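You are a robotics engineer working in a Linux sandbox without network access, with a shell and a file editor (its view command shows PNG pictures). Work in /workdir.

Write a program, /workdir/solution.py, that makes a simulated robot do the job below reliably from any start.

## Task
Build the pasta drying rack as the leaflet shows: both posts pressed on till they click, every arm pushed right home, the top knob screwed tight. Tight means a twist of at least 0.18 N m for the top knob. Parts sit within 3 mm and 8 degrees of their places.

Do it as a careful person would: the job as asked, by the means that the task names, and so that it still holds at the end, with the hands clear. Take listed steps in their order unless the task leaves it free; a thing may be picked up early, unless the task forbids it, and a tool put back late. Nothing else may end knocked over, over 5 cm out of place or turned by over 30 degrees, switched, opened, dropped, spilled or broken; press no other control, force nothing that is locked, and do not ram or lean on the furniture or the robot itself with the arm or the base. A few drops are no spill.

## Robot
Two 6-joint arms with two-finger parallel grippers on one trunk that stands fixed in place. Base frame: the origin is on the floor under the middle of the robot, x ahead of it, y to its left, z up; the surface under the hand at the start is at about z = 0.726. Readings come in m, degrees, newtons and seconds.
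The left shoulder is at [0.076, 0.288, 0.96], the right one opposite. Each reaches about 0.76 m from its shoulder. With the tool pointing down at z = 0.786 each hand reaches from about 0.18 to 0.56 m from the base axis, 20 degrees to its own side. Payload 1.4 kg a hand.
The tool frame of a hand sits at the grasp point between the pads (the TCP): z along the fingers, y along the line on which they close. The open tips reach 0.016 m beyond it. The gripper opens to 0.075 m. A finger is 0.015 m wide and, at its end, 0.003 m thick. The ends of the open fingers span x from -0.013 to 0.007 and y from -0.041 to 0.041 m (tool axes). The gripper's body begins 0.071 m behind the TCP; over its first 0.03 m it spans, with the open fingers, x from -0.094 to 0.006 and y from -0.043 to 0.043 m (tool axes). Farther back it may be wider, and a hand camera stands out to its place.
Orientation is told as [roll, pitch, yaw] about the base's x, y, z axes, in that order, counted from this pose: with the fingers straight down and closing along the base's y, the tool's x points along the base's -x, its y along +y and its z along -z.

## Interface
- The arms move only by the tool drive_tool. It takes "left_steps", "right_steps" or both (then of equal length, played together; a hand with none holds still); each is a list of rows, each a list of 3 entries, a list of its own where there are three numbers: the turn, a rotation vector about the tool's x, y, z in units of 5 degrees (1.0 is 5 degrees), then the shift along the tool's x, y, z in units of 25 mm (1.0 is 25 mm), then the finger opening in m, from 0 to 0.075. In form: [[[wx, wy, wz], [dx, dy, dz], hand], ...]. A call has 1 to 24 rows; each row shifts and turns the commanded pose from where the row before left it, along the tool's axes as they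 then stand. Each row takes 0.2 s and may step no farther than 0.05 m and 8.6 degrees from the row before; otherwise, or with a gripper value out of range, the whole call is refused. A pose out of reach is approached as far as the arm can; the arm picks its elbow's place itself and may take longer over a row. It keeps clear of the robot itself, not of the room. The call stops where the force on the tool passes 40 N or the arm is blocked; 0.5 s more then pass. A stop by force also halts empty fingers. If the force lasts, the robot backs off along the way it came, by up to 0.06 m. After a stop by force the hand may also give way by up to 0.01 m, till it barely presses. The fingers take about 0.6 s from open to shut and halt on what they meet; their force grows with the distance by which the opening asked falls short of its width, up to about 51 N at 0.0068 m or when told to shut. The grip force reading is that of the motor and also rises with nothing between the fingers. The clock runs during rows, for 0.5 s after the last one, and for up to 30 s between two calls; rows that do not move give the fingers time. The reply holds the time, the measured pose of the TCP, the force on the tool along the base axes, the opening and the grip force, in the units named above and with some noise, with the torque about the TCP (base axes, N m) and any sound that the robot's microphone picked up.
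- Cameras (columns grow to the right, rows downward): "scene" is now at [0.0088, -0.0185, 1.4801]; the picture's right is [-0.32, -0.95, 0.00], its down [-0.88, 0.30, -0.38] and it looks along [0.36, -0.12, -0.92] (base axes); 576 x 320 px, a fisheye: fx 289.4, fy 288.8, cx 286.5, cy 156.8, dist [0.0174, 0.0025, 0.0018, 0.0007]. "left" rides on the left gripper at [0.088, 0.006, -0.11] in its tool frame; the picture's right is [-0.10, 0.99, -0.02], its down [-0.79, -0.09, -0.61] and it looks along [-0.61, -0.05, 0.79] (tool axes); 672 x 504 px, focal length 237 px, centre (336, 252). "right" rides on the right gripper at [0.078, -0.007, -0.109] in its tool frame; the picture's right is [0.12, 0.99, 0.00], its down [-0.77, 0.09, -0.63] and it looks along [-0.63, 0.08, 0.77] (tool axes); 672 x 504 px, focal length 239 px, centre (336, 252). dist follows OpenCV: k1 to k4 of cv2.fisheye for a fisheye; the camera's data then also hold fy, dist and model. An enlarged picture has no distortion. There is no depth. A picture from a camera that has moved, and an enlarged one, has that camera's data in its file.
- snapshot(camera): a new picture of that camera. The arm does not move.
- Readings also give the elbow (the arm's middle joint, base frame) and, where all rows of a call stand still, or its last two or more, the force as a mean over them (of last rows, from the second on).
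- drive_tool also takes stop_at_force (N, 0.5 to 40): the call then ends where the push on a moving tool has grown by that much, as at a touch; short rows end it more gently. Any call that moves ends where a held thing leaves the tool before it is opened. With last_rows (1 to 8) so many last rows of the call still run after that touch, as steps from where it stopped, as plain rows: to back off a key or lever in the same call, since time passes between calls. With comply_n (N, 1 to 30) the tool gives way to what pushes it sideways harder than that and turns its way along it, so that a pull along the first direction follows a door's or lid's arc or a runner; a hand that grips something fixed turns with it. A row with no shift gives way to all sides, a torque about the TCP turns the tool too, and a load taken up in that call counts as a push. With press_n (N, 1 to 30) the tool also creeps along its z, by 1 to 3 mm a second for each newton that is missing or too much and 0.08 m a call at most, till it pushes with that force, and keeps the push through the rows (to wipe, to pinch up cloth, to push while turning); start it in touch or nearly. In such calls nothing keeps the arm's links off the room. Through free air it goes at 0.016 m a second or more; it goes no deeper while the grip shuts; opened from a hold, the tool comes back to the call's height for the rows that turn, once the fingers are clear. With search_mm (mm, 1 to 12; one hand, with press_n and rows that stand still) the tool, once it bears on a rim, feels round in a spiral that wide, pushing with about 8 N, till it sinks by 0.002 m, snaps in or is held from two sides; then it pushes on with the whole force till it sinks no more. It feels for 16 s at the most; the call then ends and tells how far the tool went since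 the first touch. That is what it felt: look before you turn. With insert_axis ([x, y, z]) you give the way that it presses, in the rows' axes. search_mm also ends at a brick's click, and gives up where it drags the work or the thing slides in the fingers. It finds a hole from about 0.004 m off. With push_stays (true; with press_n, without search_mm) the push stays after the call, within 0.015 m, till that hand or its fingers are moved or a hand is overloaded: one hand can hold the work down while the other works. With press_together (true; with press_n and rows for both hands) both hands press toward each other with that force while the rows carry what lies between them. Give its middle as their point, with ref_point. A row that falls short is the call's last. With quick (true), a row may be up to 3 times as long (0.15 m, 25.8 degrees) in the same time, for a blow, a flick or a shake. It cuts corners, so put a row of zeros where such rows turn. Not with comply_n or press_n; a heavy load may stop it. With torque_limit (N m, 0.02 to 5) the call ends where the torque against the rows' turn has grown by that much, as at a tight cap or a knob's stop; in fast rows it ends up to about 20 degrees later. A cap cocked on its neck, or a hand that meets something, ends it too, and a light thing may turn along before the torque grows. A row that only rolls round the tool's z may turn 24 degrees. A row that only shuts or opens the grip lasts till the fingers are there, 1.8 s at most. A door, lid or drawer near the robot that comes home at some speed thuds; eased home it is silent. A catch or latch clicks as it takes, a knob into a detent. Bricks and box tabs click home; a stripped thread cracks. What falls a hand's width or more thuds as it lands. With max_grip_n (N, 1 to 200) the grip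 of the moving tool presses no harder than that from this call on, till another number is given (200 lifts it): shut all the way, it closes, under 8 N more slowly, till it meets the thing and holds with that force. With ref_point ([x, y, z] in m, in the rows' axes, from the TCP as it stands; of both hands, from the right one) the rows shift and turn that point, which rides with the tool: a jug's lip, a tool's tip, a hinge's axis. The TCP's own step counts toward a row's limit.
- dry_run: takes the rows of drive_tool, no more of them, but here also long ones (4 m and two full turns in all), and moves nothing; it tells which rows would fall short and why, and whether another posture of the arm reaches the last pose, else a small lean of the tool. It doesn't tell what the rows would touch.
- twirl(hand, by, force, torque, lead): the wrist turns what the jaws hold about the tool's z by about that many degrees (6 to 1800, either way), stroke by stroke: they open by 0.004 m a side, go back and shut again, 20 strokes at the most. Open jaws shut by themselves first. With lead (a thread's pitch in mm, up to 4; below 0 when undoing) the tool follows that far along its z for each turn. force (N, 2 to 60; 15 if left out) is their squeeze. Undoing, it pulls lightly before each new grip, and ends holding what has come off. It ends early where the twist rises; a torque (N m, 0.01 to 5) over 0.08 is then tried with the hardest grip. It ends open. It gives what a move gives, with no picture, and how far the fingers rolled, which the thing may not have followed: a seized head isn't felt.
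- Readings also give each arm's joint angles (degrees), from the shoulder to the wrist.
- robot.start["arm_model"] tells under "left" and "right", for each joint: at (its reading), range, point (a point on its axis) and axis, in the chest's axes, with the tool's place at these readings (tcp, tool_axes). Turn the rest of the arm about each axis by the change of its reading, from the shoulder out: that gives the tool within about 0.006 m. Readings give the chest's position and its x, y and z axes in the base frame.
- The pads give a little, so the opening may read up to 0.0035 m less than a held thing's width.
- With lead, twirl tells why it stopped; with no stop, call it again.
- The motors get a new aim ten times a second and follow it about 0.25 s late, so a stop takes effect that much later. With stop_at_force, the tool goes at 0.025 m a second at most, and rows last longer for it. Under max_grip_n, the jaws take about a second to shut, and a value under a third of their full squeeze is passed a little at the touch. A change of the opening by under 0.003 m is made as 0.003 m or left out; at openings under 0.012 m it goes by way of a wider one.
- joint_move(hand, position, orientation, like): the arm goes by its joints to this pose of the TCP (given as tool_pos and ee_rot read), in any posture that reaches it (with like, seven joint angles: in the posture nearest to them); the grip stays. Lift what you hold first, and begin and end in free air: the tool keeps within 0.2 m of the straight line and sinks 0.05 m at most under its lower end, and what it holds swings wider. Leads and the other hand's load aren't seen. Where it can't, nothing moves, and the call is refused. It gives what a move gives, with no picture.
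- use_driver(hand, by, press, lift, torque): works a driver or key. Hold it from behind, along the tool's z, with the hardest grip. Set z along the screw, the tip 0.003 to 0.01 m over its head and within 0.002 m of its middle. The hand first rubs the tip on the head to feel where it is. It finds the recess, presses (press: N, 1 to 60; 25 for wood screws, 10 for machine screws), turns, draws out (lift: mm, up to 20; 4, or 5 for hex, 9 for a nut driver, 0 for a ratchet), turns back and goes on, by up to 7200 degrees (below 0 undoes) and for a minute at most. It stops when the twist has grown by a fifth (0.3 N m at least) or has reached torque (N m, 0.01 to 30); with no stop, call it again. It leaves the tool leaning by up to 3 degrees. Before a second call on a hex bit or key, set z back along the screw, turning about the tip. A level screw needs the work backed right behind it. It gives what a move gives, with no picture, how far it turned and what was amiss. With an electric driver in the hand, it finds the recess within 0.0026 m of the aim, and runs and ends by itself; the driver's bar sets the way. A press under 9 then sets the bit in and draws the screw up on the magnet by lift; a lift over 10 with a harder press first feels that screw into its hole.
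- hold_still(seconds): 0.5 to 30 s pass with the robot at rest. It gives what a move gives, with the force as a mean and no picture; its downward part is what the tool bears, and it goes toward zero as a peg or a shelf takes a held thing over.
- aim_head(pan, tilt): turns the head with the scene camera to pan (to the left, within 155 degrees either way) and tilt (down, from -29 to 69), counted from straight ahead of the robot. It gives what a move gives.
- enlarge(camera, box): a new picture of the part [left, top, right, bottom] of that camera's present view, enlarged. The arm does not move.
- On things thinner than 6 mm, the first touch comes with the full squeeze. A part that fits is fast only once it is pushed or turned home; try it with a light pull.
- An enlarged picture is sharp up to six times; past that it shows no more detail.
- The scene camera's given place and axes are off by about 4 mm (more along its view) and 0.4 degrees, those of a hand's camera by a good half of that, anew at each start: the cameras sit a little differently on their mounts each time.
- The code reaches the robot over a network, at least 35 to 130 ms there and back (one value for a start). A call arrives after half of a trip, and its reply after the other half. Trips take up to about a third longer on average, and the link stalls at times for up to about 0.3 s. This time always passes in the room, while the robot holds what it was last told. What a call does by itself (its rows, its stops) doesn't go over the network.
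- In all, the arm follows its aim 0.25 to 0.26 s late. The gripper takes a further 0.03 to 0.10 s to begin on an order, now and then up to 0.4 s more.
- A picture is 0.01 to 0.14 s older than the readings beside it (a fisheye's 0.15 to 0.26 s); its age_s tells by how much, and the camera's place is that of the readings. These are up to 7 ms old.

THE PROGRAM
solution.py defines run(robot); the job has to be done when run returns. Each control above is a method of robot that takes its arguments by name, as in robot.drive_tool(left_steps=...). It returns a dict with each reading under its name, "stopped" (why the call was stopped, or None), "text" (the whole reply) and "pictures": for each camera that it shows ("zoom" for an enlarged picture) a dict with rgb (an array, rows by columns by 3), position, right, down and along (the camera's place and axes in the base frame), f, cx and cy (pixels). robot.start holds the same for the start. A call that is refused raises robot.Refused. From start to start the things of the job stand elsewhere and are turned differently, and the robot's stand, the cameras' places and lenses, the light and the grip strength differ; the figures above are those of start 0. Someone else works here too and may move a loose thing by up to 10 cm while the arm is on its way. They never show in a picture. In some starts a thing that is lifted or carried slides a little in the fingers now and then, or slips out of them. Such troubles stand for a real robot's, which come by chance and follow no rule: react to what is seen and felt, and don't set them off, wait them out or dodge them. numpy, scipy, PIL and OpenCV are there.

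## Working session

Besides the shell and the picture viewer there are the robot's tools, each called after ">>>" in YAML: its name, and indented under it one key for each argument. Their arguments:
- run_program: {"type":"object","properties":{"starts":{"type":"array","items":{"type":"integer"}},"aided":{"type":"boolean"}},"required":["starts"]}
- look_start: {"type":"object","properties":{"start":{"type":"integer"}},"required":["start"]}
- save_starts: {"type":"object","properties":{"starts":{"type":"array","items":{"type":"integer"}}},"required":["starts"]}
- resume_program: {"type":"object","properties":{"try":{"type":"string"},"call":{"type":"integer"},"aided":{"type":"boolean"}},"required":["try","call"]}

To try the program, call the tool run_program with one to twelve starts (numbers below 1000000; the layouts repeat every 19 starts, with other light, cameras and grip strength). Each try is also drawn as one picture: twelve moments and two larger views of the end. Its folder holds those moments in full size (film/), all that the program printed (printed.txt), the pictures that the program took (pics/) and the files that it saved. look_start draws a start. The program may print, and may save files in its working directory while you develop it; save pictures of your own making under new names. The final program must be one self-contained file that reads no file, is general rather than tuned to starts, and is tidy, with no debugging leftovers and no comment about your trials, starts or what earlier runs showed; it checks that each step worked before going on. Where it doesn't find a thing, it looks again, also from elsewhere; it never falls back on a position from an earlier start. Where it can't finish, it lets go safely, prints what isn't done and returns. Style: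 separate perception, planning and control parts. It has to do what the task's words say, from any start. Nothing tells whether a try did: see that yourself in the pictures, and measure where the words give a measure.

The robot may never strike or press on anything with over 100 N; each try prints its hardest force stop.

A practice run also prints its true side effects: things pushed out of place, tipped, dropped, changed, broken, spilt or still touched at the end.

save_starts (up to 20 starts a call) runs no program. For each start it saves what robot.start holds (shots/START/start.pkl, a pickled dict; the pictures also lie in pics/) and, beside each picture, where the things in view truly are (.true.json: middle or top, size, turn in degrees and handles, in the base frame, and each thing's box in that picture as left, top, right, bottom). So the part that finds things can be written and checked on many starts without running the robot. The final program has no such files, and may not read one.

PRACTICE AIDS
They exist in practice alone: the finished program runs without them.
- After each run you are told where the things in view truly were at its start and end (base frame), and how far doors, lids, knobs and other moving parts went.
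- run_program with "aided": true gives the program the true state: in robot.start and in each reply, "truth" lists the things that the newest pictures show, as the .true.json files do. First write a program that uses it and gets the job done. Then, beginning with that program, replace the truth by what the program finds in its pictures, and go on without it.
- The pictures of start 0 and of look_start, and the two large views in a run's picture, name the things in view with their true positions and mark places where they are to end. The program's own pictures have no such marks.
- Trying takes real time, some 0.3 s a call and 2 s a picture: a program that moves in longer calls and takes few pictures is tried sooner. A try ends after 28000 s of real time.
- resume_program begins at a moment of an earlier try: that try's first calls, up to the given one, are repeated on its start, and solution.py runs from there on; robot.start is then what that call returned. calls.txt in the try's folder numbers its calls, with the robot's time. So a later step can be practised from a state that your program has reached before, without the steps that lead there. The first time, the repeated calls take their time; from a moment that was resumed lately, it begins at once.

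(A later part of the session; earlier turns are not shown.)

```bash
cd /workdir && cat src/d_vision.py src/f_eyes.py
```

```text
# ======================================================================================
# Perception: fitting the edges of modelled bodies to pictures
# ======================================================================================


class Picture:
    """An undistorted picture with its camera."""

    def __init__(self, data, camera):
        self.rgb, self.camera = data["rgb"], camera
        self.f, self.centre = data["f"], np.array([data["cx"], data["cy"]]) - 0.5
        self.size = np.array(self.rgb.shape[1::-1])
        self.blockers, self._levels = [], {}

    def project(self, points):
        local = place(inv(self.camera.world), points)
        return self.f * local[..., :2] / np.maximum(local[..., 2:], 1e-4) + self.centre

    def rays(self, pixels):
        plane = (np.asarray(pixels, float) - self.centre) / self.f
        return unit(np.concatenate([plane, np.ones_like(plane[..., :1])], -1) @ self.camera.world[:3, :3].T)

    def at_height(self, pixels, z):
        eye, rays = self.camera.world[:3, 3], self.rays(pixels)
        return eye + rays * (z - eye[2]) / rays[..., 2:]

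    def shows(self, pixels, border=3):
        return ((pixels > border) & (pixels < self.size - border)).all(-1)

    def sample(self, blur, pixels):
        if blur not in self._levels:
            self._levels[blur] = cv2.GaussianBlur(self.rgb.astype(np.float32), (0, 0), blur)
        maps = np.asarray(pixels, np.float32).reshape(len(pixels), -1, 2)
        values = cv2.remap(self._levels[blur], maps, None, cv2.INTER_LINEAR, borderMode=cv2.BORDER_REPLICATE)
        return values.reshape(np.shape(pixels)[:-1] + (3,))


def tone(rgb):
    """Brightness and two colour differences, logarithmic so that shade doesn't matter."""
    return np.log(rgb + 25) @ np.float32([[1 / 3, 1, -0.5], [1 / 3, 0, 1], [1 / 3, -1, -0.5]])


class Trace:
    """The edge samples of one body that one picture should show."""

    def __init__(self, picture, body, blockers, most=260):
        self.picture, self.body = picture, body
        eye, T = picture.camera.world[:3, 3], body.world
        points, tangents, outward, weight = body.shape.outline(place(inv(T), eye))
        world = place(T, points)
        keep = np.flatnonzero(picture.shows(picture.project(world)))
        for other in [*blockers, *picture.blockers]:
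            if len(keep):
                back = inv(other.world)
                margin = other.shape.slack if other is not body else -0.3 * MM
                keep = keep[~other.shape.hides(place(back, eye), place(back, world[keep]), margin)]
        self.seen = len(keep)
        if len(keep) > most:
            keep = keep[np.linspace(0, len(keep) - 1, most).astype(int)]
        self.points, self.weight = points[keep], weight[keep]
        self.pixels = self.project()
        along = unit(picture.project(place(T, self.points + 1e-4 * tangents[keep])) - self.pixels)
        outside = picture.project(place(T, self.points + 1e-4 * outward[keep])) - self.pixels
        self.normal = along[:, ::-1] * (1, -1)
        self.normal[(self.normal * outside).sum(1) < 0] *= -1
        self.contour = norm(outward[keep]) > 0
        self.per_mm = picture.f * MM / np.median(norm(world[keep] - eye)) if len(keep) else 1.0

    def __len__(self):
        return len(self.points)

    def project(self):
        return self.picture.project(place(self.body.world, self.points))

    def strength(self, before, after, inside):
        """How much a step of colour looks like this body's edge, from 0 to 1."""
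        step = np.square(after - before).sum(-1)
        value = 0.6 * step / (step + 0.035 ** 2) + 0.4 * step / (step + 0.2 ** 2)
        if self.body.shape.pale:
            value = value * np.clip((inside[..., 1] - 0.02) / 0.15, 0.15, 1)
        return value

    def shift_scores(self, shifts, stride):
        """The summed edge strength under the samples for each shift of them all in the picture."""
        blur = 1.0 if stride < 2 else 2.0 if stride < 4 else 3.5
        some = slice(None, None, 1 + len(self) // 130)
        at, normal = self.pixels[some, None] + shifts, self.normal[some, None] * 1.5 * blur
        before, after = (tone(self.picture.sample(blur, at + k * normal)) for k in (-1, 1))
        return self.weight[some] @ self.strength(before, after, before) * some.step

    def search(self, reach, offset=(0, 0)):
        """Finds the strongest few edges along each sample's normal, within reach pixels."""
        blur = 1.0 if reach < 9 else 1.5
        steps = np.arange(-int(reach) - 4, int(reach) + 5)
        self.anchor = self.pixels + offset
        line = self.anchor[:, None] + self.normal[:, None] * steps[:, None]
        side = self.normal[:, None, ::-1] * (1, -1) * min(2.0, 0.5 * self.per_mm)
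        rgb = sum(self.picture.sample(blur, line + k * side) for k in (-1, 0, 1)) / 3
        colour = tone(rgb)
        slope, wide = norm(colour[:, 4:-2] - colour[:, 2:-4]), norm(colour[:, 8:] - colour[:, :-8]) / 4
        value = self.strength(colour[:, 2:-6], colour[:, 6:-2], colour[:, 1:-7])
        value *= (slope[:, 1:-1] >= slope[:, :-2]) & (slope[:, 1:-1] > slope[:, 2:]) & self.picture.shows(line[:, 4:-4])
        value *= np.clip(2 * (slope[:, 1:-1] / (wide + 1e-6) - 1), 0.1, 1)
        step = rgb[:, 6:-2] - rgb[:, 2:-6]
        bulge = rgb[:, 3:-5] + rgb[:, 4:-4] + rgb[:, 5:-3] - 1.5 * (rgb[:, 6:-2] + rgb[:, 2:-6])
        exact = steps[4:-4] - np.clip(1.5 * (bulge * step).sum(-1) / (np.square(step).sum(-1) + 1e-6), -1.2, 1.2)
        best = np.argsort(-value, 1)[:, :4]
        self.values = np.take_along_axis(value, best, 1)
        self.offsets = np.where(self.values > 0, np.take_along_axis(exact, best, 1), 0)

    def match(self, tolerance, at=None):
        """For each sample: how far off the likeliest edge lies, in pixels, and how far it is to be trusted."""
        now = ((self.project() - self.anchor) * self.normal).sum(1, keepdims=True)
        trust = self.values / (1 + ((self.offsets - (now if at is None else at)) / tolerance) ** 2) ** 2
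        pick = trust.argmax(1)[:, None]
        return np.take_along_axis(self.offsets - now, pick, 1)[:, 0], np.take_along_axis(trust, pick, 1)[:, 0]

    def jacobian(self, free):
        """How the samples move along their normals when the free nodes are nudged."""
        camera, points = self.picture.camera.world, place(self.body.world, self.points)
        local = place(inv(camera), points)
        slope = np.c_[self.normal, -(self.normal * local[:, :2]).sum(1) / local[:, 2]]
        slope = (slope * self.picture.f / local[:, 2:]) @ camera[:3, :3].T
        J = np.zeros((len(self), 6 * len(free)))
        for i, node in enumerate(free):
            sign = (node in self.body.chain()) - (node in self.picture.camera.chain())
            if sign:
                T = node.world
                J[:, 6 * i:6 * i + 6] = sign * np.c_[slope @ T[:3, :3], np.cross(points - T[:3, 3], slope) @ T[:3, :3]]
        return J


class Fit:
    """Moves the free nodes until the bodies' edges lie on the edges in the pictures.

    free gives each such node the covariance of its present pose.
    """

    def __init__(self, pictures, bodies, free, blockers=()):
        self.pictures, self.bodies = pictures, bodies
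        self.blockers = list(dict.fromkeys([*bodies, *blockers]))
        nodes = [n for end in [*bodies, *(p.camera for p in pictures)] for n in end.chain()]
        self.free = [n for n in free if n in nodes]
        self.priors = [n.local for n in self.free]
        self.covariance = block_diag(*(free[n] + 1e-12 * np.eye(6) for n in self.free))
        self.stiffness = self.information = inv(self.covariance)
        self.traces = []

    def _trace(self):
        traces = (Trace(p, b, self.blockers) for p in self.pictures for b in self.bodies)
        self.traces = [t for t in traces if len(t) > 3]

    def _mover(self, trace):
        """The nearest free node that moves this body in its picture."""
        body, camera = trace.body.chain(), trace.picture.camera.chain()
        return next((n for n in body + camera if n in self.free and (n in body) != (n in camera)), None)

    def _capture(self):
        """Slides each group of bodies over each picture, as far as the priors allow, to where it fits best."""
        groups = {}
        for trace in self.traces:
            groups.setdefault((trace.picture, self._mover(trace)), []).append(trace)
        for traces in groups.values():
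            J = np.vstack([t.jacobian(self.free) for t in traces])
            sigma = np.sqrt(np.percentile((J @ self.covariance * J).sum(1), 80)) + 0.5
            stride = float(np.clip(0.9 * traces[0].per_mm, max(1.5, sigma / 8), max(6, sigma / 8)))
            axis = np.arange(-np.ceil(2.5 * sigma / stride), np.ceil(2.5 * sigma / stride) + 1) * stride
            shifts = np.stack(np.meshgrid(axis, axis), -1).reshape(-1, 2)
            shifts = shifts[norm(shifts) <= axis[-1]]
            score = sum(t.shift_scores(shifts, stride) for t in traces) / sum(t.weight.sum() for t in traces)
            best = shifts[np.argmax(score - 0.012 * np.square(norm(shifts) / sigma))]
            for trace in traces:
                trace.search(np.clip(4 * trace.per_mm, 5, 24), best)

    def strain(self):
        return np.concatenate([gap(inv(prior) @ n.local) for prior, n in zip(self.priors, self.free)])

    def _step(self, tolerance_mm, at=None):
        self.information = self.stiffness.copy()
        pull = -self.stiffness @ self.strain()
        for trace in self.traces:
            tolerance = np.hypot(tolerance_mm * trace.per_mm, 1.2)
            miss, trust = trace.match(tolerance, at)
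            J = trace.jacobian(self.free)
            weighted = J.T * (trust * trace.weight / tolerance ** 2)
            self.information += weighted @ J
            pull += weighted @ miss
        for node, step in zip(self.free, np.linalg.solve(self.information, pull).reshape(-1, 6)):
            node.local = node.local @ nudge(step)

    def run(self, capture=True, tolerances=(1.5, 0.7, 0.3)):
        if capture:
            self._trace()
            self._capture()
            for at in (0, None, None):
                self._step(2.5, at)
        for tolerance in tolerances:
            self._trace()
            for trace in self.traces:
                trace.search(np.clip(2.5 * tolerance * trace.per_mm, 3, 20))
            for _ in range(4):
                self._step(tolerance)
        return self

    def undo(self):
        for node, prior in zip(self.free, self.priors):
            node.local = prior

    def support(self, bodies=None, picture=None, tolerance=0.5):
        """The share of the expected edges that was found, and how many samples were expected."""
        found = total = 0.0
        for trace in self.traces:
            if (bodies is None or trace.body in bodies) and picture in (None, trace.picture):
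                trust = trace.match(tolerance * np.hypot(trace.per_mm, 4.0))[1]
                found += np.minimum(trust / 0.5, 1) @ trace.weight
                total += trace.weight.sum()
        return found / max(total, 1), total

    def doubt(self, a, b, point):
        """The largest standard deviation of a point of body a as seen from body b."""
        J = np.zeros((3, 6 * len(self.free)))
        for i, node in enumerate(self.free):
            T, sign = node.world, (node in a.chain()) - (b is not None and node in b.chain())
            J[:, 6 * i:6 * i + 6] = sign * np.c_[T[:3, :3], np.cross(T[:3, :3].T, point - T[:3, 3]).T]
        return np.sqrt(np.linalg.eigvalsh(J @ np.linalg.solve(self.information, J.T))[-1])


# ======================================================================================
# Perception: taking pictures and keeping the world up to date
# ======================================================================================


class Eyes:
    """Takes pictures and corrects the world's poses by them."""

    PLAY = spread(1.8, 0.5) + spread(0, (0.4, 0.4, 0.6), shift(-0.044, 0, -0.17))

    def __init__(self, link, world):
        self.link, self.world = link, world
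        self.lenses = {name: (data["f"], np.array([data["cx"], data["cy"]]), np.array(data["rgb"].shape[1::-1]))
                       for name, data in link.start["pictures"].items()}

    def _enlarge(self, name, camera, middle, size):
        whole = self.lenses[name][2]
        size = np.minimum(size, whole)
        corner = np.clip(middle - size / 2, 0, whole - size)
        reply = self.link.call("enlarge", camera=name, box=[int(v) for v in (*corner, *(corner + size))])
        data = reply["pictures"]["zoom"]
        if name == "scene":
            self.world.head.local = camera_pose(data)
        return Picture(data, camera)

    def shoot(self, hand, points, border=10 * MM):
        """A picture of these points from a hand's camera, or from the head if hand is None."""
        name, camera = (hand.name, hand.camera) if hand else ("scene", self.world.scene)
        f, centre, whole = self.lenses[name]
        local = place(inv(camera.world), points)
        plane = local[:, :2] / np.maximum(local[:, 2:], 0.01)
        pixels = np.clip(centre + f * (plane if hand else unit(plane) * np.arctan(norm(plane))[:, None]), 0, whole)
        aspect = np.array([1, 0.75 if hand else 1])
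        wide = ((np.ptp(pixels, axis=0) + 2 * border * f / np.median(norm(local))) / aspect).max()
        return self._enlarge(name, camera, (pixels.min(0) + pixels.max(0)) / 2, max(wide, whole[0] / 6) * aspect)

    def tiles(self):
        """Six enlarged pictures from the head that cover the table in front of the robot."""
        f, centre, _ = self.lenses["scene"]
        return [self._enlarge("scene", self.world.scene, centre + f * np.array([u, v]), np.full(2, 0.47 * f))
                for u in (-0.43, 0, 0.43) for v in (-0.12, 0.19)]

    def first_survey(self):
        """Finds the board, the leaflet and the parts. Returns the pictures, or None if the work isn't seen."""
        world, pictures = self.world, self.tiles()
        world.parts = []
        seen = PlanView(pictures, world.top).board()
        if seen is None:
            return None
        world.kit.resize(seen[1] / (2 * Kit.BOARD[1] * MM))
        world.board.local = seen[0] @ shift(-Kit.BOARD[0] * world.kit.mm * X)
        survey = Survey(world, pictures)
        edge = survey.leaflet()
        world.leaflet = None if edge is None else Leaflet(edge)
        scale = survey.gauge()
        if scale is None:
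            return None
        world.kit.resize(scale)
        Fit(pictures, [world.board], {world.board: spread((6, 6, 0), (0, 0, 1))}, world.bodies()).run()
        self.complete(survey)
        return pictures

    def missing(self):
        counts = {kind: count - sum(p.kind == kind for p in self.world.parts) for kind, count in Kit.COUNT.items()}
        return {kind: count for kind, count in counts.items() if count}

    def complete(self, survey):
        for kind in ("foot", "long post", "arm", "hub", "knob", "short post"):
            if kind in self.missing():
                self.world.parts += survey.find(kind, self.missing()[kind])

    def sight(self, hand, first):
        """Finds where a hand's camera is from the parts that it sees. Returns the picture and the joints."""
        world = self.world
        whole = self.lenses[hand.name][2]
        picture = self._enlarge(hand.name, hand.camera, whole * (0.5, 0.42), whole * 0.55)
        bodies, start, axis, results = world.parts + [world.board], hand.tool.local, shift(-0.044 * X), []
        for roll in (0, 2.5, -2.5, 5, -5, 7.5, -7.5)[:7 if first else 3]:
            hand.tool.local = start @ axis @ turn(2, roll * DEG) @ inv(axis)
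            Fit([picture], bodies, {hand.tool: spread(5, 2.5 if first else 1.2)}, world.bodies()).run(tolerances=(3,))
            fit = Fit([picture], bodies, {hand.tool: spread(4, 1)}, world.bodies()).run()
            results.append((fit.support()[0], hand.tool.local))
            if results[-1][0] > 0.8:
                break
        share, best = max(results, key=lambda result: result[0])
        hand.tool.local = best if share > 0.6 else start
        picture.camera = Node(hand.camera.world)
        picture.blockers = [Node(body.world, None, body.shape) for body in hand.bodies]
        return (picture, hand.joints) if share > 0.6 else None

    def calibrate(self, tiles, sights):
        """Finds the errors of the joints and the cameras, and the true size and place of the work.

        First all pictures are brought to agree with each other, then with the joints' readings.
        """
        world = self.world
        things = world.parts + [world.board]
        views = [(hand, *view) for hand in sights for view in sights[hand]]
        free = {part: loose_spread(part) / 4 for part in world.parts}
        free.update({picture.camera: spread(4, 1) for _, picture, _ in views})
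        free.update({world.scene: spread(6, 0.5), world.board: spread((2, 2, 0.2), (0.02, 0.02, 0.3))})
        Fit(tiles + [view[1] for view in views], things, free, [world.plate]).run(False, (1.0, 0.5, 0.3))

        def moved(T, x):
            lever = T[:3, 3] - centre
            return shift(centre + x[:3]) @ turn(2, x[3]) @ pose(T, lever * (1 + x[4]))

        def misfit(x):
            errors = dict(zip(world.hands, x[5:].reshape(2, 2, 6)))
            rows = [gap(inv(world.head.world) @ moved(world.scene.world, x)) / units(4.5, 0.4)]
            for hand, picture, joints in views:
                camera = hand.kinematics.forward(joints + errors[hand][0]) @ hand.camera.local @ nudge(errors[hand][1])
                rows.append(gap(inv(camera) @ moved(picture.camera.world, x)) / units(1.2, 0.3))
            for zero, mount in errors.values():
                rows += [zero / DEG / (0.7, 0.7, 0.7, 1.5, 1.5, 4), mount / units(2, 0.25)]
            return np.concatenate(rows)

        centre = world.board.middle
        result = least_squares(misfit, np.zeros(29), x_scale=0.01, loss="cauchy", f_scale=3)
        x = result.x
        world.kit.resize(world.kit.mm / MM * (1 + x[4]))
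        for node in things + [world.scene] + [world.leaflet] * (world.leaflet is not None):
            node.world = moved(node.world, x)
        for hand, (zero, mount) in zip(world.hands, x[5:].reshape(2, 2, 6)):
            hand.zero, hand.camera.local, hand.tool.local = zero, hand.camera.local @ nudge(mount), np.eye(4)
            hand.update(self.link.reply)
        return result

    def watch(self, cameras, points, bodies, free, border=10 * MM):
        """Looks at these points with some cameras (a hand, or None for the head) and fits the bodies."""
        pictures = [self.shoot(camera, points, border) for camera in cameras]
        free = {**{hand.tool: self.PLAY for hand in self.world.hands}, **free}
        return Fit(pictures, bodies, free, self.world.bodies()).run()

    def phase(self, fit, part):
        """Finds how a part with six-sided ends is turned about its own axis."""
        unsure = lambda _: spread(0.4, (0.2, 0.2, 6))
        return best_fit(fit.pictures, part, spun(part.world @ turn(2, -np.pi / 6), 6), unsure, self.world.bodies(), False)
```

```bash
cd /workdir && cat src/g_planning.py src/h_control.py src/i_job.py dev/harness.py dev/t.py dev/base.py dev/mk dev/ld.py dev/p1.py dev/ed.py dev/mz.py
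```

```text
# ======================================================================================
# Planning: clearances, routes and grasps
# ======================================================================================


class Trouble(Exception):
    """A step that didn't work."""


class Clearance:
    """Tells how far one arm, with what it carries, stays from everything else."""

    def __init__(self, world, hand, opening=None, ignore=(), load=None):
        self.world, self.hand = world, hand
        carried = world.carried(hand.tool)
        things = [p for p in world.parts if p not in carried] + [world.board, world.plate] + world.other(hand).bodies
        things = [t for t in things + [world.leaflet] if t is not None and t not in ignore]
        berth = lambda thing: 0 if isinstance(thing, Part) else 4 * MM if thing is world.leaflet else 12 * MM
        self.balls = np.vstack([place_balls(t.world, t.shape.balls) + (0, 0, 0, berth(t)) for t in things])
        half = (hand.width if opening is None else opening) / 2
        on_tool = [(np.eye(4), hand.tool), (hand.camera.local, hand.camera), *zip((shift(half * Y), shift(-half * Y)), hand.fingers)]
        self.members = [(-1, hand.tool.local @ T, node.shape) for T, node in on_tool]
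        self.members += [(i, np.eye(4), hand.limbs[i - 1].shape) for i in (2, 3)]
        if load is None:
            load = np.vstack([np.zeros((0, 4))] + [place_balls(inv(hand.tool.world), p.balls) for p in carried])
        self.load = place_balls(hand.tool.local, load)

    @staticmethod
    def _placed(frames, points):
        return points @ frames[:, :3, :3].transpose(0, 2, 1) + frames[:, None, :3, 3]

    def _near(self, centres, reach):
        return self.balls[(norm(self.balls[:, :3] - centres) - self.balls[:, 3]).min(0) < reach]

    def __call__(self, joints, enough=0.03):
        """The clearance at each row of joints, up to enough; it is negative also where the row is out of reach."""
        joints = np.nan_to_num(np.atleast_2d(joints), nan=9.0)
        links = self.hand.links(joints)
        room = np.where(self.hand.kinematics.margin(joints) > 0, enough, -1.0)
        for index, offset, shape in self.members:
            frames, spare = links[index] @ offset, max(shape.slack - 1.5 * MM, 0)
            corners = self._placed(frames, shape.corners)
            room = np.minimum(room, (corners[..., 2] - self.world.ground(corners)).min(1) - spare)
            near = self._near(self._placed(frames, shape.centre[None]), shape.radius + enough)
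            local = self._placed(inv(frames), near[:, :3])
            for planes in shape.pieces if len(near) else ():
                room = np.minimum(room, ((local @ planes[:, :3].T + planes[:, 3]).max(2) - near[:, 3]).min(1) - spare)
        for ball, centres in zip(self.load, self._placed(links[-1], self.load[:, :3]).transpose(1, 0, 2)):
            room = np.minimum(room, centres[:, 2] - self.world.ground(centres) - ball[3])
            room = np.minimum(room, (norm(self.balls[:, :3] - centres[:, None]) - self.balls[:, 3]).min(1) - ball[3])
        return room


def leg(start, goal, step=2.5 * DEG):
    return np.linspace(start, goal, 2 + int(norm(np.nan_to_num(goal - start) * (1, 1, 1, 0.6, 0.5, 0.4)) / step))


class Planner:
    """Chooses routes and grasps. It moves nothing."""

    def __init__(self, world):
        self.world = world
        self.random = np.random.default_rng(0)

    def rest_pose(self, hand):
        """Beside the shoulder, out of the head's view of the work."""
        return shift(0.23, 0.46 * hand.side, 0.98) @ turn(2, 40 * DEG * hand.side) @ turn(1, 170 * DEG)

    def route(self, hand, goal, berth=0.025):
        """Joint waypoints from where the arm is to the goal's joints."""
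        clearance, start = Clearance(self.world, hand), hand.joints
        ends = np.array([start, goal])
        tight = clearance(ends)
        if tight[1] < -2 * MM:
            raise Trouble(f"the {hand.name} hand can't get there")

        def clear(a, b):
            rows = leg(a, b)
            away = norm((rows[:, None] - ends) * (1, 1, 1, 0.6, 0.5, 0.4))
            return (clearance(rows) >= np.minimum(berth, (tight - 1.5 * MM + 0.06 * away).min(1))).all()

        def exits(joints):
            T = hand.pose_at(joints)
            ways = [0.06 * Z, 0.13 * Z, -0.08 * T[:3, 2], 0.08 * hand.side * Y, 0.08 * Z - 0.08 * T[:3, 2], -0.08 * X]
            return [joints] + [q for q in hand.solve(np.array([shift(way) @ T for way in ways])) if clear(joints, q)]

        if clear(start, goal):
            return [start, goal]
        pairs = sorted(itertools.product(exits(start), exits(goal)), key=lambda p: norm(np.diff([start, *p, goal], axis=0)).sum())
        for a, b in pairs:
            if clear(a, b):
                return [start, a, b, goal]
        for attempt in range(400):
            a, b = pairs[self.random.integers(len(pairs))]
            via = a + self.random.uniform(0, 1, 6) * (b - a) + self.random.normal(0, (12 + attempt / 12) * DEG, 6)
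            if clearance(via)[0] >= berth and abs(hand.pose_at(via)[1, 3]) < 0.55 and clear(a, via) and clear(via, b):
                return [start, a, via, b, goal]
        raise Trouble(f"no free route for the {hand.name} hand")

    def lookouts(self, hand, count):
        """Joints, as different as can be, from which the hand's camera overlooks its half of the board."""
        world, chosen, poses = self.world, [], []
        for _ in range(1500):
            target = place(world.board.world, (self.random.uniform(-0.03, 0.05), hand.side * self.random.uniform(0, 0.2), 0))
            slant, way, roll = self.random.uniform((125, -180, -180), (175, 180, 180)) * DEG
            camera = shift(target) @ turn(2, way) @ turn(1, slant) @ turn(2, roll) @ shift(0, 0.04, -self.random.uniform(0.26, 0.36))
            poses.append(camera @ inv(hand.mount))
        joints = hand.solve(np.array(poses))
        joints = joints[(hand.kinematics.margin(joints) > 15 * DEG) & (np.abs(joints[:, 4] - np.pi / 2) < 50 * DEG)]
        joints = joints[Clearance(world, hand)(joints, 0.06) >= 0.06]
        chosen = [joints.mean(0)]
        for _ in range(count):
            chosen.append(joints[norm((joints[:, None] - chosen) / joints.std(0)).min(1).argmax()])
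        return sorted(chosen[1:], key=lambda q: q[5])

    def grasps(self, part, heights, tilts, depths):
        """Tool poses in the part's frame, with the height, tilt and depth that each was made from."""
        if part.kind == "hub":
            ways = np.arange(6) * np.pi / 3
        else:
            ways = heading(part.world[2, :3]) + np.arange(24) * np.pi / 12
        table = np.array(list(itertools.product(heights, tilts, depths, ways)), float)
        poses = turn(2, table[:, 3]) @ turn(1, table[:, 1] * DEG)
        poses[:, :3, 3] = np.outer(table[:, 0] * self.world.kit.mm, Z) - poses[:, :3, 2] * (16 - table[:, 2:3]) * MM
        return poses, table[:, :3]

    def choose(self, part, goals, style, hands, way_out=Z):
        """The best hand, grasp and goal with which a part can be picked up and brought to one of its goals."""
        world = self.world
        grasps, table = self.grasps(part, style.heights, style.tilts, style.depths)
        picks, options = part.world @ grasps, []
        base = style.cost(*table.T) + np.square(picks[:, 2, 1] / 0.25)
        usable = np.flatnonzero((picks[:, 2, 2] < -0.1) & (np.abs(picks[:, 2, 1]) < 0.55))
        for hand in hands:
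            first = np.minimum(hand.ease(picks[usable]), hand.ease(shift(HOVER * Z) @ picks[usable]))
            for goal in goals:
                second = np.minimum(hand.ease(goal @ grasps[usable]), hand.ease(shift(HOVER * way_out) @ goal @ grasps[usable]))
                cost = base[usable] + 2 * np.exp(-first / (8 * DEG)) + 4 * np.exp(-second / (12 * DEG))
                options += [(cost[k], hand, usable[k], goal) for k in np.flatnonzero((first > 2 * DEG) & (second > 4 * DEG))]
        opening = style.opening(world.kit)
        room = {hand: Clearance(world, hand, opening, load=np.zeros((0, 4))) for hand in hands}
        best, at_pick = (np.inf, None), {}
        for cost, hand, k, goal in sorted(options, key=lambda option: option[0]):
            if cost >= best[0]:
                break
            if (hand, k) not in at_pick:
                at_pick[hand, k] = room[hand](hand.solve(np.array([shift(t * HOVER * Z) @ picks[k] for t in (0, 0.3, 1)]))).min()
            if at_pick[hand, k] > 0.5 * MM and room[hand](hand.solve(goal @ grasps[k]))[0] > 2 * MM:
                cost += 3 * np.exp(-at_pick[hand, k] / (1.5 * MM))
                best = min(best, (cost, (hand, grasps[k], goal, table[k])), key=lambda option: option[0])
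        return best


HOVER = 0.05


class Style:
    """How a kind of part is best held. Heights run along its axis; a tilt of 180 degrees is straight from
    above, and less than that puts the hand's camera lower; depths tell how far the finger tips pass its axis."""

    def __init__(self, width, heights, tilts, best_tilt, depths):
        self.width, self.heights, self.tilts, self.best_tilt, self.depths = width, heights, tilts, best_tilt, depths

    def cost(self, height, tilt, depth):
        return np.abs(height - self.heights[0]) / 30 + np.square((tilt - self.best_tilt) / 30) + np.abs(depth - self.depths[0]) / 8

    def opening(self, kit):
        return min(Hand.OPEN, self.width * kit.mm + 18 * MM)


STYLES = {"long post": Style(26, (75, 55, 95, 120), range(100, 261, 10), 120, (12, 8, 6)),
          "hub": Style(52.5, (14,), range(100, 231, 10), 140, (12, 8, 5)),
          "short post": Style(26, (22,), range(100, 261, 10), 130, (12, 8, 6)),
          "knob": Style(30, (16,), range(140, 221, 10), 180, (10, 6)),
          "arm": Style(11, (88, 78, 70), range(210, 271, 10), 240, (8, 6)),
          "foot": Style(42, (25,), range(150, 211, 10), 180, (6, 4))}


# ======================================================================================
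# Control: driving the soft arms
# ======================================================================================


class Link:
    """Passes calls to the robot, and each reply's readings on to the world."""

    def __init__(self, robot, world):
        self.robot, self.world = robot, world
        self.start = self.reply = robot.start

    def call(self, name, **arguments):
        try:
            reply = getattr(self.robot, name)(**arguments)
        except self.robot.Refused as refusal:
            raise Trouble(f"the robot refused {name}: {refusal}") from None
        if "left_tool_pos" in reply:
            self.reply = reply
            for hand in self.world.hands:
                hand.update(reply)
        return reply


class Controller:
    """Moves the arms. It keeps track of each commanded pose, from which the rows of a call go on."""

    FRICTION = np.array([[0.3, 1.25, 1.0, 0.65, 0.7, 0.6], [0.3, 0.9, 0.8, 0.6, 0.75, 0.55]]) * DEG
    STIFFNESS = np.array([80.0, 80.0, 80.0, 10.0, 10.0, 10.0])

    def __init__(self, link, world, planner):
        self.link, self.world, self.planner = link, world, planner

    def play(self, paths, **options):
        """Commands each hand through its rows of joints, all together. Returns why it stopped, or None."""
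        for first in range(0, max(map(len, paths.values())), 24):
            count = min(24, max(map(len, paths.values())) - first)
            steps = {}
            for hand, path in paths.items():
                rows = steps[hand.name + "_steps"] = []
                for T in hand.kinematics.forward([path[min(first + i, len(path) - 1)] for i in range(count)]):
                    step, hand.aim = gap(inv(hand.aim) @ T).round(9), T
                    rows.append([(step[3:] / (5 * DEG)).tolist(), (step[:3] / 0.025).tolist(), float(hand.opening)])
            reply = self.link.call("drive_tool", **steps, **options)
            short = [hand for hand in paths if any(key.startswith(hand.name + " hand out of reach") for key in reply)]
            if reply["stopped"] or short:
                for hand in paths if reply["stopped"] else short:
                    hand.aim = hand.reading
                return reply["stopped"] or "out of reach"
        return None

    def jump(self, hand, T):
        """Lets the robot find its own way to a pose, which sets the commanded pose anew."""
        angles = Rotation.from_matrix(T[:3, :3] @ np.diag([-1.0, 1.0, -1.0])).as_euler("xyz", degrees=True)
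        self.link.call("joint_move", hand=hand.name, position=T[:3, 3].tolist(), orientation=angles.tolist())
        hand.aim = T

    def lead(self, motion, dead=0.05 * DEG):
        """How far the command has to run ahead of joints that move this way, to make up for friction."""
        return np.where(motion > 0, self.FRICTION[1], self.FRICTION[0]) * np.clip(motion / dead, -1, 1)

    def rows(self, hand, waypoints, pace):
        """Rows along joint waypoints that start and end gently; pace 1 is the longest step allowed."""
        dense = np.vstack([leg(a, b, 0.5 * DEG) for a, b in zip(waypoints, waypoints[1:])])
        poses = hand.kinematics.forward(dense)
        steps = inv(poses[:-1]) @ poses[1:]
        way = np.r_[0, np.cumsum(np.maximum(norm(steps[:, :3, 3]) / 0.045, norm(rot_log(steps)) / (7.5 * DEG)) + 1e-9)]
        speed = [1.0]
        while sum(speed) * pace < way[-1]:
            count = len(speed) + 1
            speed = [min(1.0, (i + 1) / 3, (count - i) / 3) for i in range(count)]
        marks = np.cumsum(speed) / sum(speed) * way[-1]
        return np.array([np.interp(marks, way, column) for column in dense.T]).T

    def commanded(self, hand):
        return hand.kinematics.inverse(hand.aim)

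    def travel(self, hand, goal):
        """Takes an arm to these joints by a free route."""
        route = self.planner.route(hand, goal)
        rows = self.rows(hand, [self.commanded(hand)] + route[1:], 0.7 if hand.held else 1.0)
        stop = self.play({hand: [*rows, goal + 0.7 * self.lead(goal - route[-2], DEG), goal, goal]})
        if stop:
            raise Trouble(f"the {hand.name} hand was stopped on its way: {stop}")

    def glide(self, goals, pace=0.25):
        """Moves each hand's tool in a straight line to its goal."""
        paths = {}
        for hand, T in goals.items():
            line = hand.solve(np.array([blend(hand.tool.world, T, t) for t in np.linspace(0, 1, 8)]))
            if (hand.kinematics.margin(line) < -1.5 * DEG).any():
                raise Trouble(f"the {hand.name} hand can't reach along its line")
            rows = self.rows(hand, line, pace)
            led = rows + self.lead(np.diff(np.r_[line[:1], rows], axis=0), 0.1 * DEG)
            paths[hand] = [*self.rows(hand, [self.commanded(hand), led[0]], 1.0), *led[1:], led[-1], rows[-1]]
        stop = self.play(paths)
        if stop:
            raise Trouble(f"a hand was stopped on its line: {stop}")

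    def settle(self, goals, near=1.0 * MM, tries=4, point=(0, 0, 0)):
        """Nudges the joints against their friction until this point of each tool is near its goal."""
        boost = {hand: np.ones(6) for hand in goals}
        for _ in range(tries):
            aims = {hand: hand.solve(T) for hand, T in goals.items()
                    if norm(place(T, point) - place(hand.tool.world, point)) > near}
            if not aims:
                break
            before = {hand: hand.joints for hand in aims}
            pushed = {hand: aim + boost[hand] * self.lead(aim - hand.joints, 0.1 * DEG) for hand, aim in aims.items()}
            self.play({hand: [*self.rows(hand, [self.commanded(hand), q], 1.0), q, q, aims[hand]] for hand, q in pushed.items()})
            for hand in aims:
                boost[hand] = np.where(np.abs(hand.joints - before[hand]) < 0.08 * DEG, boost[hand] + 0.15, 1.0)

    def grip(self, openings, **options):
        for hand, opening in openings.items():
            hand.opening = opening
        self.play({hand: [self.commanded(hand)] * 3 for hand in openings}, **options)


# ======================================================================================
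# The job
# ======================================================================================


class Job:
    def __init__(self, robot):
        self.world = World(robot.start)
        self.link = Link(robot, self.world)
        self.planner = Planner(self.world)
        self.eyes = Eyes(self.link, self.world)
        self.control = Controller(self.link, self.world, self.planner)

    def rest(self, hand):
        hand.tool.local = np.eye(4)
        self.control.travel(hand, hand.solve(self.planner.rest_pose(hand)))

    def prepare(self):
        world = self.world
        for hand in world.hands:
            self.control.jump(hand, self.planner.rest_pose(hand))
        self.link.call("aim_head", pan=0, tilt=58)
        self.link.call("hold_still", seconds=0.5)
        tiles = self.eyes.first_survey()
        sights = {hand: [] for hand in world.hands}
        for hand in world.hands:
            for joints in self.planner.lookouts(hand, 6):
                self.control.travel(hand, joints)
                view = self.eyes.sight(hand, not sights[hand])
                sights[hand] += [view] * (view is not None)
            self.rest(hand)
        return self.eyes.calibrate(tiles, sights)



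class _P(pickle.Pickler):
    def persistent_id(s,o):
        if isinstance(o,Proxy): return 'robot'
        if isinstance(o,type) and globals().get(o.__name__) is o: return o.__name__
class _U(pickle.Unpickler):
    def persistent_load(s,p): return DEV.get('robot') if p=='robot' else globals()[p]
DEV={'n':0,'img':0}
STD=('tool_pos','ee_rot','force','ft_torque','width','joint angles','elbow','chest','head pan','time_s','text','pictures','joints allow','truth','times; it has')
def log(*a):
    with open('dev.txt','a') as f: print('#%d'%DEV['n'],*a,file=f)
def say(*a): print('#%d'%DEV['n'],*a);log(*a)
class Proxy:
    def __init__(s,r): s._r=r;s.start=r.start;s.Refused=r.Refused;DEV['robot']=s
    def __getattr__(s,name):
        def f(**k):
            DEV['n']+=1;r=getattr(s._r,name)(**k)
            x={a:b for a,b in r.items() if b is not None and not any(t in a for t in STD)}
            if x: (say if DEV.get('loud') else log)(name,str(x)[:500])
            return r
        return f
def save(job,tag):
    with open(f'ck_{tag}.pkl','wb') as f: _P(f).dump((DEV['n'],job))
    log('checkpoint',tag)
def load(path):
    import glob
    with open(glob.glob('/workdir/runs/'+path.replace('/','*/ck_')+'.pkl')[0],'rb') as f: DEV['n'],job=_U(f).load()
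    return job
def show(fit,tag=''):
    for i,p in enumerate(fit.pictures): cv2.imwrite('f%04d_%03d_%s%d.jpg'%(DEV['n'],DEV['img'],tag,i),draw(fit,p),[1,92])
    DEV['img']+=1
def mm(T): return (gap(T)/units(1,1)).round(1)
def run(robot):
    job=Job(Proxy(robot));w=job.world;t=time.process_time();DEV['loud']=1
    r=job.prepare();save(job,'cal')
    say('cpu %.0f'%(time.process_time()-t),'miss',job.eyes.missing(),'s %.4f top %.4f'%(w.kit.mm/MM,w.top),'foot',w.parts[0].middle,'scene',mm(w.scene.local))
    for h in w.hands: say((h.zero/DEG).round(1),mm(inv(h.mount)@h.camera.local))
    e=r.fun[6:-24].reshape(-1,6);say(len(e),(e.std(0)*[1.2,1.2,1.2,.3,.3,.3]).round(2))
import time, pickle, os
np.set_printoptions(precision=3,suppress=True,linewidth=170)
def TP(p,e=(0,0,0)): return read_pose({'a_ee_rot':e,'a_tool_pos':p},'a')
def rpy_of(T): return Rotation.from_matrix(T[:3,:3]@np.diag([-1.,1,-1])).as_euler('xyz',degrees=True)
def proj(c,P):
    P=np.atleast_2d(P)-c['position'];x,y,z=P@c['right'],P@c['down'],P@c['along']
    if c.get('model')=='fisheye':
        r=np.hypot(x,y);th=np.arctan2(r,z);k=c['dist'];td=th*(1+k[0]*th**2+k[1]*th**4+k[2]*th**6+k[3]*th**8)
        return np.c_[c['cx']+c['f']*td*x/r,c['cy']+c['fy']*td*y/r]
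    return np.c_[c['cx']+c['f']*x/z,c['cy']+c['f']*y/z]
def campose(c): return pose(Rotation.from_matrix(np.c_[c['right'],c['down'],c['along']]).as_matrix(),c['position'])
def draw(fit,pic,gamma=0.65,up=1):
    im=(255*(pic.rgb[:,:,::-1]/255.)**gamma).astype(np.uint8).copy()
    if up!=1: im=cv2.resize(im,None,fx=up,fy=up,interpolation=cv2.INTER_CUBIC)
    for t in fit.traces:
        if t.picture is pic:
            tr=t.match(np.hypot(0.5*t.per_mm,2.0))[1] if hasattr(t,'values') else np.ones(len(t))
            for p,w in zip(t.project(),tr):
                cv2.circle(im,tuple(int(round(x*8)) for x in np.clip((p+0.5)*up-0.5,-5000,5000)),7,(0,255,0) if w>0.25 else (0,0,255),-1,cv2.LINE_AA,3)
    return im
def sheet(ims,cols,name='/workdir/view/a.png',sc=1):
    ims=[cv2.resize(a,None,fx=sc,fy=sc,interpolation=cv2.INTER_AREA) for a in ims]
    H=max(a.shape[0] for a in ims);W=max(a.shape[1] for a in ims)
    o=np.zeros((H*((len(ims)+cols-1)//cols),W*cols,3),np.uint8)
    for k,a in enumerate(ims): o[k//cols*H:k//cols*H+a.shape[0],k%cols*W:k%cols*W+a.shape[1]]=a
    cv2.imwrite(name,o)
def truth(s):
    import json
    th={}
    for c in ['scene','left','right']:
        for t in json.load(open(f'/workdir/shots/{s%19}/pics/000_{c}.true.json'))['things']: th[(t['name'],tuple(t['centre']))]=t
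    return list(th.values())
def loadpic(path):
    import json
    c={k:(np.array(v) if isinstance(v,list) else v) for k,v in json.load(open(path+'.json')).items()}
    c['rgb']=cv2.imread(path+'.png')[:,:,::-1].copy();return c
#!/bin/sh
cd /workdir; cat src/[a-z]_*.py dev/base.py dev/harness.py ${1:-dev/t.py} > solution.py; python -m py_compile solution.py
import glob,sys,os
os.environ["OPENBLAS_NUM_THREADS"]="1"
for f in sorted(glob.glob('/workdir/src/[a-z]_*.py'))+['/workdir/dev/base.py','/workdir/dev/harness.py']: exec(compile(open(f).read(),f,'exec'))
exec(open('dev/ld.py').read())
job=load('011/cal');w=job.world;foot=w.loose('foot')[0];post=w.loose('long post')[0];t=time.time()
c,(h,G,goal,tb)=job.planner.choose(post,[foot.world@s for s in w.kit.seats('long post','foot')],STYLES['long post'],w.hands)
print(time.time()-t,c,h.name,tb,h.solve(post.world@G)/DEG,h.solve(goal@G)/DEG)
def edit(path,*pairs):
    s=open(path).read()
    for a,b in zip(pairs[::2],pairs[1::2]):
        assert s.count(a)>=1,('missing',a)
        s=s.replace(a,b)
    open(path,'w').write(s)
def cut(path,a,b,new):
    s=open(path).read();i=s.index(a);j=s.index(b,i+1) if b else len(s)
    open(path,'w').write(s[:i]+new+s[j:])
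import cv2,glob,numpy as np,sys
# usage: mz.py run pattern cols [scale] [from] [to]
run=sorted(glob.glob(f'/workdir/runs/{sys.argv[1]}*'))[-1]
f=sorted(glob.glob(f'{run}/{sys.argv[2]}'),key=lambda s:(len(s.split('/')[-1].split('_')[0]),s));c=int(sys.argv[3]);sc=float(sys.argv[4]) if len(sys.argv)>4 else 1
if len(sys.argv)>5: f=f[int(sys.argv[5]):int(sys.argv[6]) if len(sys.argv)>6 else None]
i=[cv2.resize(cv2.imread(x),None,fx=sc,fy=sc,interpolation=cv2.INTER_AREA) for x in f]
H=max(a.shape[0] for a in i);W=max(a.shape[1] for a in i)
o=np.zeros((H*((len(i)+c-1)//c),W*c,3),np.uint8)
for k,a in enumerate(i):
    cv2.putText(a,f[k].split('/')[-1][:-4],(3,14),0,0.45,(0,255,255),1)
    o[k//c*H:k//c*H+a.shape[0],k%c*W:k%c*W+a.shape[1]]=a
cv2.imwrite('/workdir/view/a.png',o);print(len(f),o.shape)
```

View /workdir/start0/pics/000_scene.png

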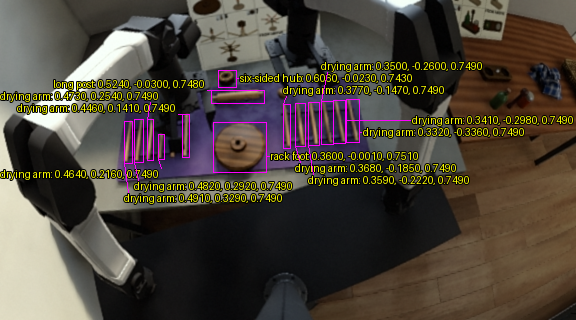

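```bash
cd /workdir && sed -n 1,400p src/e_survey.py
```

```text
# ======================================================================================
# Perception: finding the parts on the table
# ======================================================================================


class PlanView:
    """Pictures laid onto a level plane, with maps of brightness and colour relative to the table's."""

    STEP = 2 * MM

    def __init__(self, pictures, z):
        x, y = np.meshgrid(np.arange(0.1, 0.95, self.STEP), np.arange(-0.7, 0.7, self.STEP), indexing="ij")
        self.grid, self.eye = np.stack([x, y, np.full_like(x, z)], -1), pictures[0].camera.world[:3, 3]
        colour, total = 0, 1e-9
        for picture in pictures:
            pixels = picture.project(self.grid)
            weight = np.minimum(pixels, picture.size - 1 - pixels).min(-1, keepdims=True).clip(0) ** 2
            colour, total = colour + weight * tone(picture.sample(1.0, pixels)), total + weight
        seen = total[..., 0] > 0.1
        colour = np.float32((colour / total - np.median((colour / total)[seen], 0)) * seen[..., None])
        self.light, self.warm, self.purple = colour[..., 0], colour[..., 1], -colour[..., 1] / 2 - colour[..., 2]

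    def _blur(self, image, metres):
        return cv2.GaussianBlur(image, (0, 0), metres / self.STEP)

    def _peaks(self, score, least, apart):
        size = 2 * int(apart / self.STEP) + 1
        rows, columns = np.nonzero((score >= cv2.dilate(score, np.ones((size, size)))) & (score > least))
        order = np.argsort(-score[rows, columns])
        return list(zip(rows[order], columns[order]))

    def spots(self, image, radius, least):
        """Points where a round patch stands out from its surroundings, the clearest first."""
        score = self._blur(image, 0.5 * radius) - self._blur(image, 1.3 * radius)
        return [self.grid[at] for at in self._peaks(score, least, 1.5 * radius)]

    def holes(self, radius):
        """Points that are darker than a whole ring round them, the clearest first."""
        size = round(radius / self.STEP)
        ring = cv2.circle(np.zeros((2 * size + 1,) * 2, np.uint8), (size, size), size, 1)
        return [self.grid[at] for at in self._peaks(cv2.erode(self.light, ring) - self._blur(self.light, 2.5 * MM), 0.1, radius)]

    def bars(self, image, length, width, least, headings=np.arange(0, 180, 3) * DEG):
        """Middles and headings of bars that stand out from both their sides, the clearest first."""
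        rows, columns = image.shape
        side = int(np.hypot(rows, columns))
        a, b, band = (2 * int(size / self.STEP / 2) + 1 for size in (length, width, 6 * MM))
        best, way = np.zeros_like(image), np.zeros_like(image)
        for angle in headings:
            M = cv2.getRotationMatrix2D((columns / 2, rows / 2), 90 - angle / DEG, 1)
            M[:, 2] += (side - columns) / 2, (side - rows) / 2
            turned = cv2.warpAffine(image, M, (side, side))
            flanks = [np.roll(cv2.blur(turned, (a, band)), k * (b // 2 + band), 0) for k in (-1, 1)]
            score = cv2.blur(turned, (a, b)) - np.maximum(*flanks)
            score = cv2.warpAffine(score, M, (columns, rows), flags=cv2.WARP_INVERSE_MAP | cv2.INTER_LINEAR)
            way[score > best] = angle
            best = np.maximum(best, score)
        return [(self.grid[at], float(way[at])) for at in self._peaks(best, least, 6 * MM)]

    def board(self):
        """The pose of the middle of the board's far edge and the board's width, or None."""
        mask = cv2.morphologyEx(np.uint8(self.purple > 0.13), cv2.MORPH_OPEN, np.ones((3, 3)))
        mask[self.grid[..., 0] < 0.2] = 0
        count, labels, stats, _ = cv2.connectedComponentsWithStats(mask)
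        if count < 2 or stats[1:, 4].max() * self.STEP ** 2 < 0.05:
            return None
        points = self.grid[labels == 1 + stats[1:, 4].argmax()]
        centre, size, angle = cv2.minAreaRect(np.float32(points[:, :2]))
        angle = wrap(angle * DEG + (size[0] > size[1]) * np.pi / 2, np.pi)
        return shift(*centre, points[0, 2]) @ turn(2, angle) @ shift(min(size) / 2 * X), max(size)

    def lifted(self, point, z):
        """The point at height z that looks as if it lay at this point of the plane."""
        return self.eye + (point - self.eye) * (z - self.eye[2]) / (point[2] - self.eye[2])

    def at(self, image, points):
        """The values of a map where these points appear."""
        flat = self.eye + (points - self.eye) * (self.grid[0, 0, 2] - self.eye[2]) / (points - self.eye)[:, 2:]
        cells = np.clip(np.round((flat - self.grid[0, 0])[:, :2] / self.STEP), 0, np.array(image.shape) - 1)
        return image[tuple(cells.astype(int).T)]


def best_fit(pictures, part, guesses, unsure, blockers, capture=True):
    """Fits a part from each guessed pose and leaves it where most edges agree. Returns their share."""
    results = []
    for guess in guesses:
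        part.world = guess
        near = [p for p in pictures if p.shows(p.project(part.corners)).any()]
        fit = Fit(near, [part], {part: unsure(part)}, blockers).run(capture)
        bare = sum(Trace(p, part, [part]).seen for p in near)
        results.append((fit.support(tolerance=0.35)[0] * min(1, 2 * sum(t.seen for t in fit.traces) / (bare + 1)), part.local))
    share, part.local = max(results, key=lambda result: result[0])
    return share


def spun(T, count=4):
    """A six-sided part's pose turned about its own axis to all that look different."""
    return [T @ turn(2, k * np.pi / 3 / count) for k in range(count)]


def loose_spread(part):
    """How far a loose part may lie from a first guess: it may rest on the board's edge or on a rail."""
    tilt = {"foot": 0.3, "arm": 0.5, "long post": 1.0}.get(part.kind, 5.0)
    along = (0, 0, 8 * (part.shape.pale and abs(part.world[2, 2]) < 0.5))
    return part.level_spread(3, 0.25 * tilt, tilt, 8) + spread(along, (0, 0, 10))


class Survey:
    """Finds loose things in pictures: colour suggests places, and a part's edges have to confirm them."""

    ENOUGH, SURE = 0.6, 0.76

    def __init__(self, world, pictures):
        self.world, self.pictures, self.kit = world, pictures, world.kit
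        self.view = PlanView(pictures, world.top + 12 * MM)
        self.pale = cv2.morphologyEx(self.view.warm, cv2.MORPH_TOPHAT, np.ones((31, 31))).clip(0, 0.7)

    def _standing(self, seed, height, yaws, flipped=None):
        """Poses of an upright part that shows the seed at this height of its own."""
        ground = self.world.ground(self.view.lifted(seed, self.world.top + height * MM))
        at = self.view.lifted(seed, ground + height * self.kit.mm)
        over = np.eye(4) if flipped is None else shift(flipped * self.kit.mm * Z) @ turn(0, np.pi)
        return [shift(at[0], at[1], ground) @ turn(2, yaw * DEG) @ over for yaw in yaws]

    def _lying(self, seed, height, middle, headings):
        """Poses of a lying part that shows the seed so far along its axis; across the board's edge it slants."""
        poses = []
        for way in headings:
            back, front = (self.world.ground(seed + k * (20 + middle) * MM * turn(2, way)[:3, 0]) for k in (-1, 1))
            rests = {(self.world.ground(seed), 0), ((back + front) / 2, np.arctan2(front - back, 2 * middle * MM))}
            for ground, slant in rests:
                at = self.view.lifted(seed, ground + height * self.kit.mm)
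                poses.append(shift(at) @ turn(2, way) @ turn(1, np.pi / 2 - slant) @ shift(-middle * self.kit.mm * Z))
        return poses

    def _seeds(self, kind):
        """Places that look like this kind of part, each with poses to try there; usual poses come first."""
        view, mm, all_round = self.view, self.kit.mm, np.arange(0, 360, 24) * DEG
        if kind == "arm":
            return [(at, [T for middle in (70, 52, 88) for T in self._lying(at, self.world.arm_height(at), middle, [way])])
                    for at, way in view.bars(self.pale, 140 * mm, 10 * mm, 0.12)]
        if kind == "long post":
            return [(at, self._lying(at, 13, 78.5, [way, way + np.pi]))
                    for at, way in view.bars(self.pale, 128 * mm, 26 * mm, 0.15, np.arange(0, 180, 6) * DEG)]
        if kind in ("foot", "hub"):
            around = wreath((55 if kind == "foot" else 15) * mm, 0, 0, 12)[:, :3]
            holes = [at for at in view.holes(11 * mm) if np.mean(view.at(view.purple, at + around) < 0.22) > 0.8]
            usual = [(at, self._standing(at, Kit.HEIGHT[kind], (0, 20, 40))) for at in holes]
            rare = [(at, self._standing(at, 24.3, (0, 20, 40), 24.3)
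                     + self._lying(view.lifted(at, at[2] + 26 * mm), 26.25, 14, all_round)) for at in holes]
            return usual + rare * (kind == "hub")
        blobs = view.spots(self.pale, 15 * mm, 0.1)
        if kind == "short post":
            return [(at, self._standing(at, 22, (0, 30)) + self._lying(at, 13, 20, all_round)) for at in blobs]
        return ([(at, self._standing(at, 15, [0])) for at in blobs]
                + [(at, self._standing(at, 15, [0], 29) + self._lying(at, 15, 15, all_round[::2])) for at in blobs])

    def _taken(self, points, others):
        """The share of these points at which a known part accounts for what is seen."""
        far = np.array([self.view.lifted(point, self.world.top - 20 * MM) for point in points])
        covers = [p.shape.hides(place(inv(p.world), self.view.eye), place(inv(p.world), far), 2 * MM) for p in others]
        return np.mean(np.any(covers, 0))

    def _filled(self, part):
        """How well the inside of a part's outline has the colour of its wood."""
        inside = np.r_[part.balls[:, :3], (0.3 * part.middle + 0.7 * part.corners)[::4]]
        wood = self.view.at(self.pale, inside) > 0.15 if part.shape.pale else self.view.at(self.view.purple, inside) < 0.22
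        return min(1.0, wood.mean() / (0.5 if part.kind == "arm" else 0.7 if part.shape.pale else 0.92))

    def find(self, kind, count, unsure=loose_spread):
        """Up to so many parts of a kind that the world doesn't know of yet, the surest first."""
        found, blockers = {}, self.world.bodies()
        for at, guesses in self._seeds(kind):
            sure = [part for part in found if found[part] > self.SURE]
            if len(sure) >= count:
                break
            part = Part(kind, self.kit, guesses[0])
            claim = part.balls[::4, :3] if kind == "arm" else [at]
            if not self.world.plausible(at) or self._taken(claim, self.world.parts + sure) > 0.4:
                continue
            share = best_fit(self.pictures, part, guesses, unsure, blockers)
            if share > 0.7 * self.ENOUGH and kind not in ("arm", "knob"):
                share = best_fit(self.pictures, part, spun(part.world), unsure, blockers)
            share *= self._filled(part)
            rivals = [other for other in found if self._taken(claim, [other]) > 0.4]
            if share > max([self.ENOUGH] + [found[other] for other in rivals]):
                found = {**{other: found[other] for other in found if other not in rivals}, part: share}
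                part.share = share
        return sorted(found, key=found.get, reverse=True)[:count]

    def gauge(self):
        """The kit's scale at which the foot stands on the board, or None if the foot isn't seen."""
        eye = self.view.eye
        sight = lambda part: spread((0, 0, 25), 0, inv(part.world) @ frame(eye - part.middle, X, part.middle))
        for foot in self.find("foot", 1, lambda part: loose_spread(part) + sight(part)):
            return self.kit.mm / MM * (eye[2] - self.world.top) / (eye[2] - foot.world[2, 3])

    def leaflet(self):
        """The pose of the middle of the leaflet's lower edge, or None."""
        view, board = self.view, self.world.board.world
        behind = place(inv(board), view.grid)[..., 0] - Kit.BOARD[0] * self.kit.mm
        edges = cv2.Canny(np.uint8(np.clip(128 + 100 * view.light, 0, 255)), 20, 40) * (behind > 0.012) * (behind < 0.35)
        edges = cv2.dilate(edges, np.ones((3, 1)))
        lines = cv2.HoughLinesP(edges, 1, DEG / 4, 80, minLineLength=80, maxLineGap=3)
        poses, steps, window = [], np.arange(-0.4, 0.4, view.STEP), np.ones(int(Leaflet.WIDTH / view.STEP))
        for u0, v0, u1, v1 in [] if lines is None else lines[:, 0]:
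            a, b = view.grid[v0, u0], view.grid[v1, u1]
            line, way = (a + b) / 2 + np.outer(steps, unit(b - a)), wrap(heading(b - a) - np.pi / 2, np.pi)
            cover = np.convolve(view.at(edges, line) > 0, window / len(window), "same")
            if cover.max() > 0.8 and abs(way - heading(board[:3, 0])) < 45 * DEG:
                poses.append(shift(view.lifted(line[cover > cover.max() - 0.01].mean(0), self.world.table)) @ turn(2, way))
        return min(poses, key=lambda T: (T[:3, 3] - board[:3, 3]) @ board[:3, 0], default=None)
```

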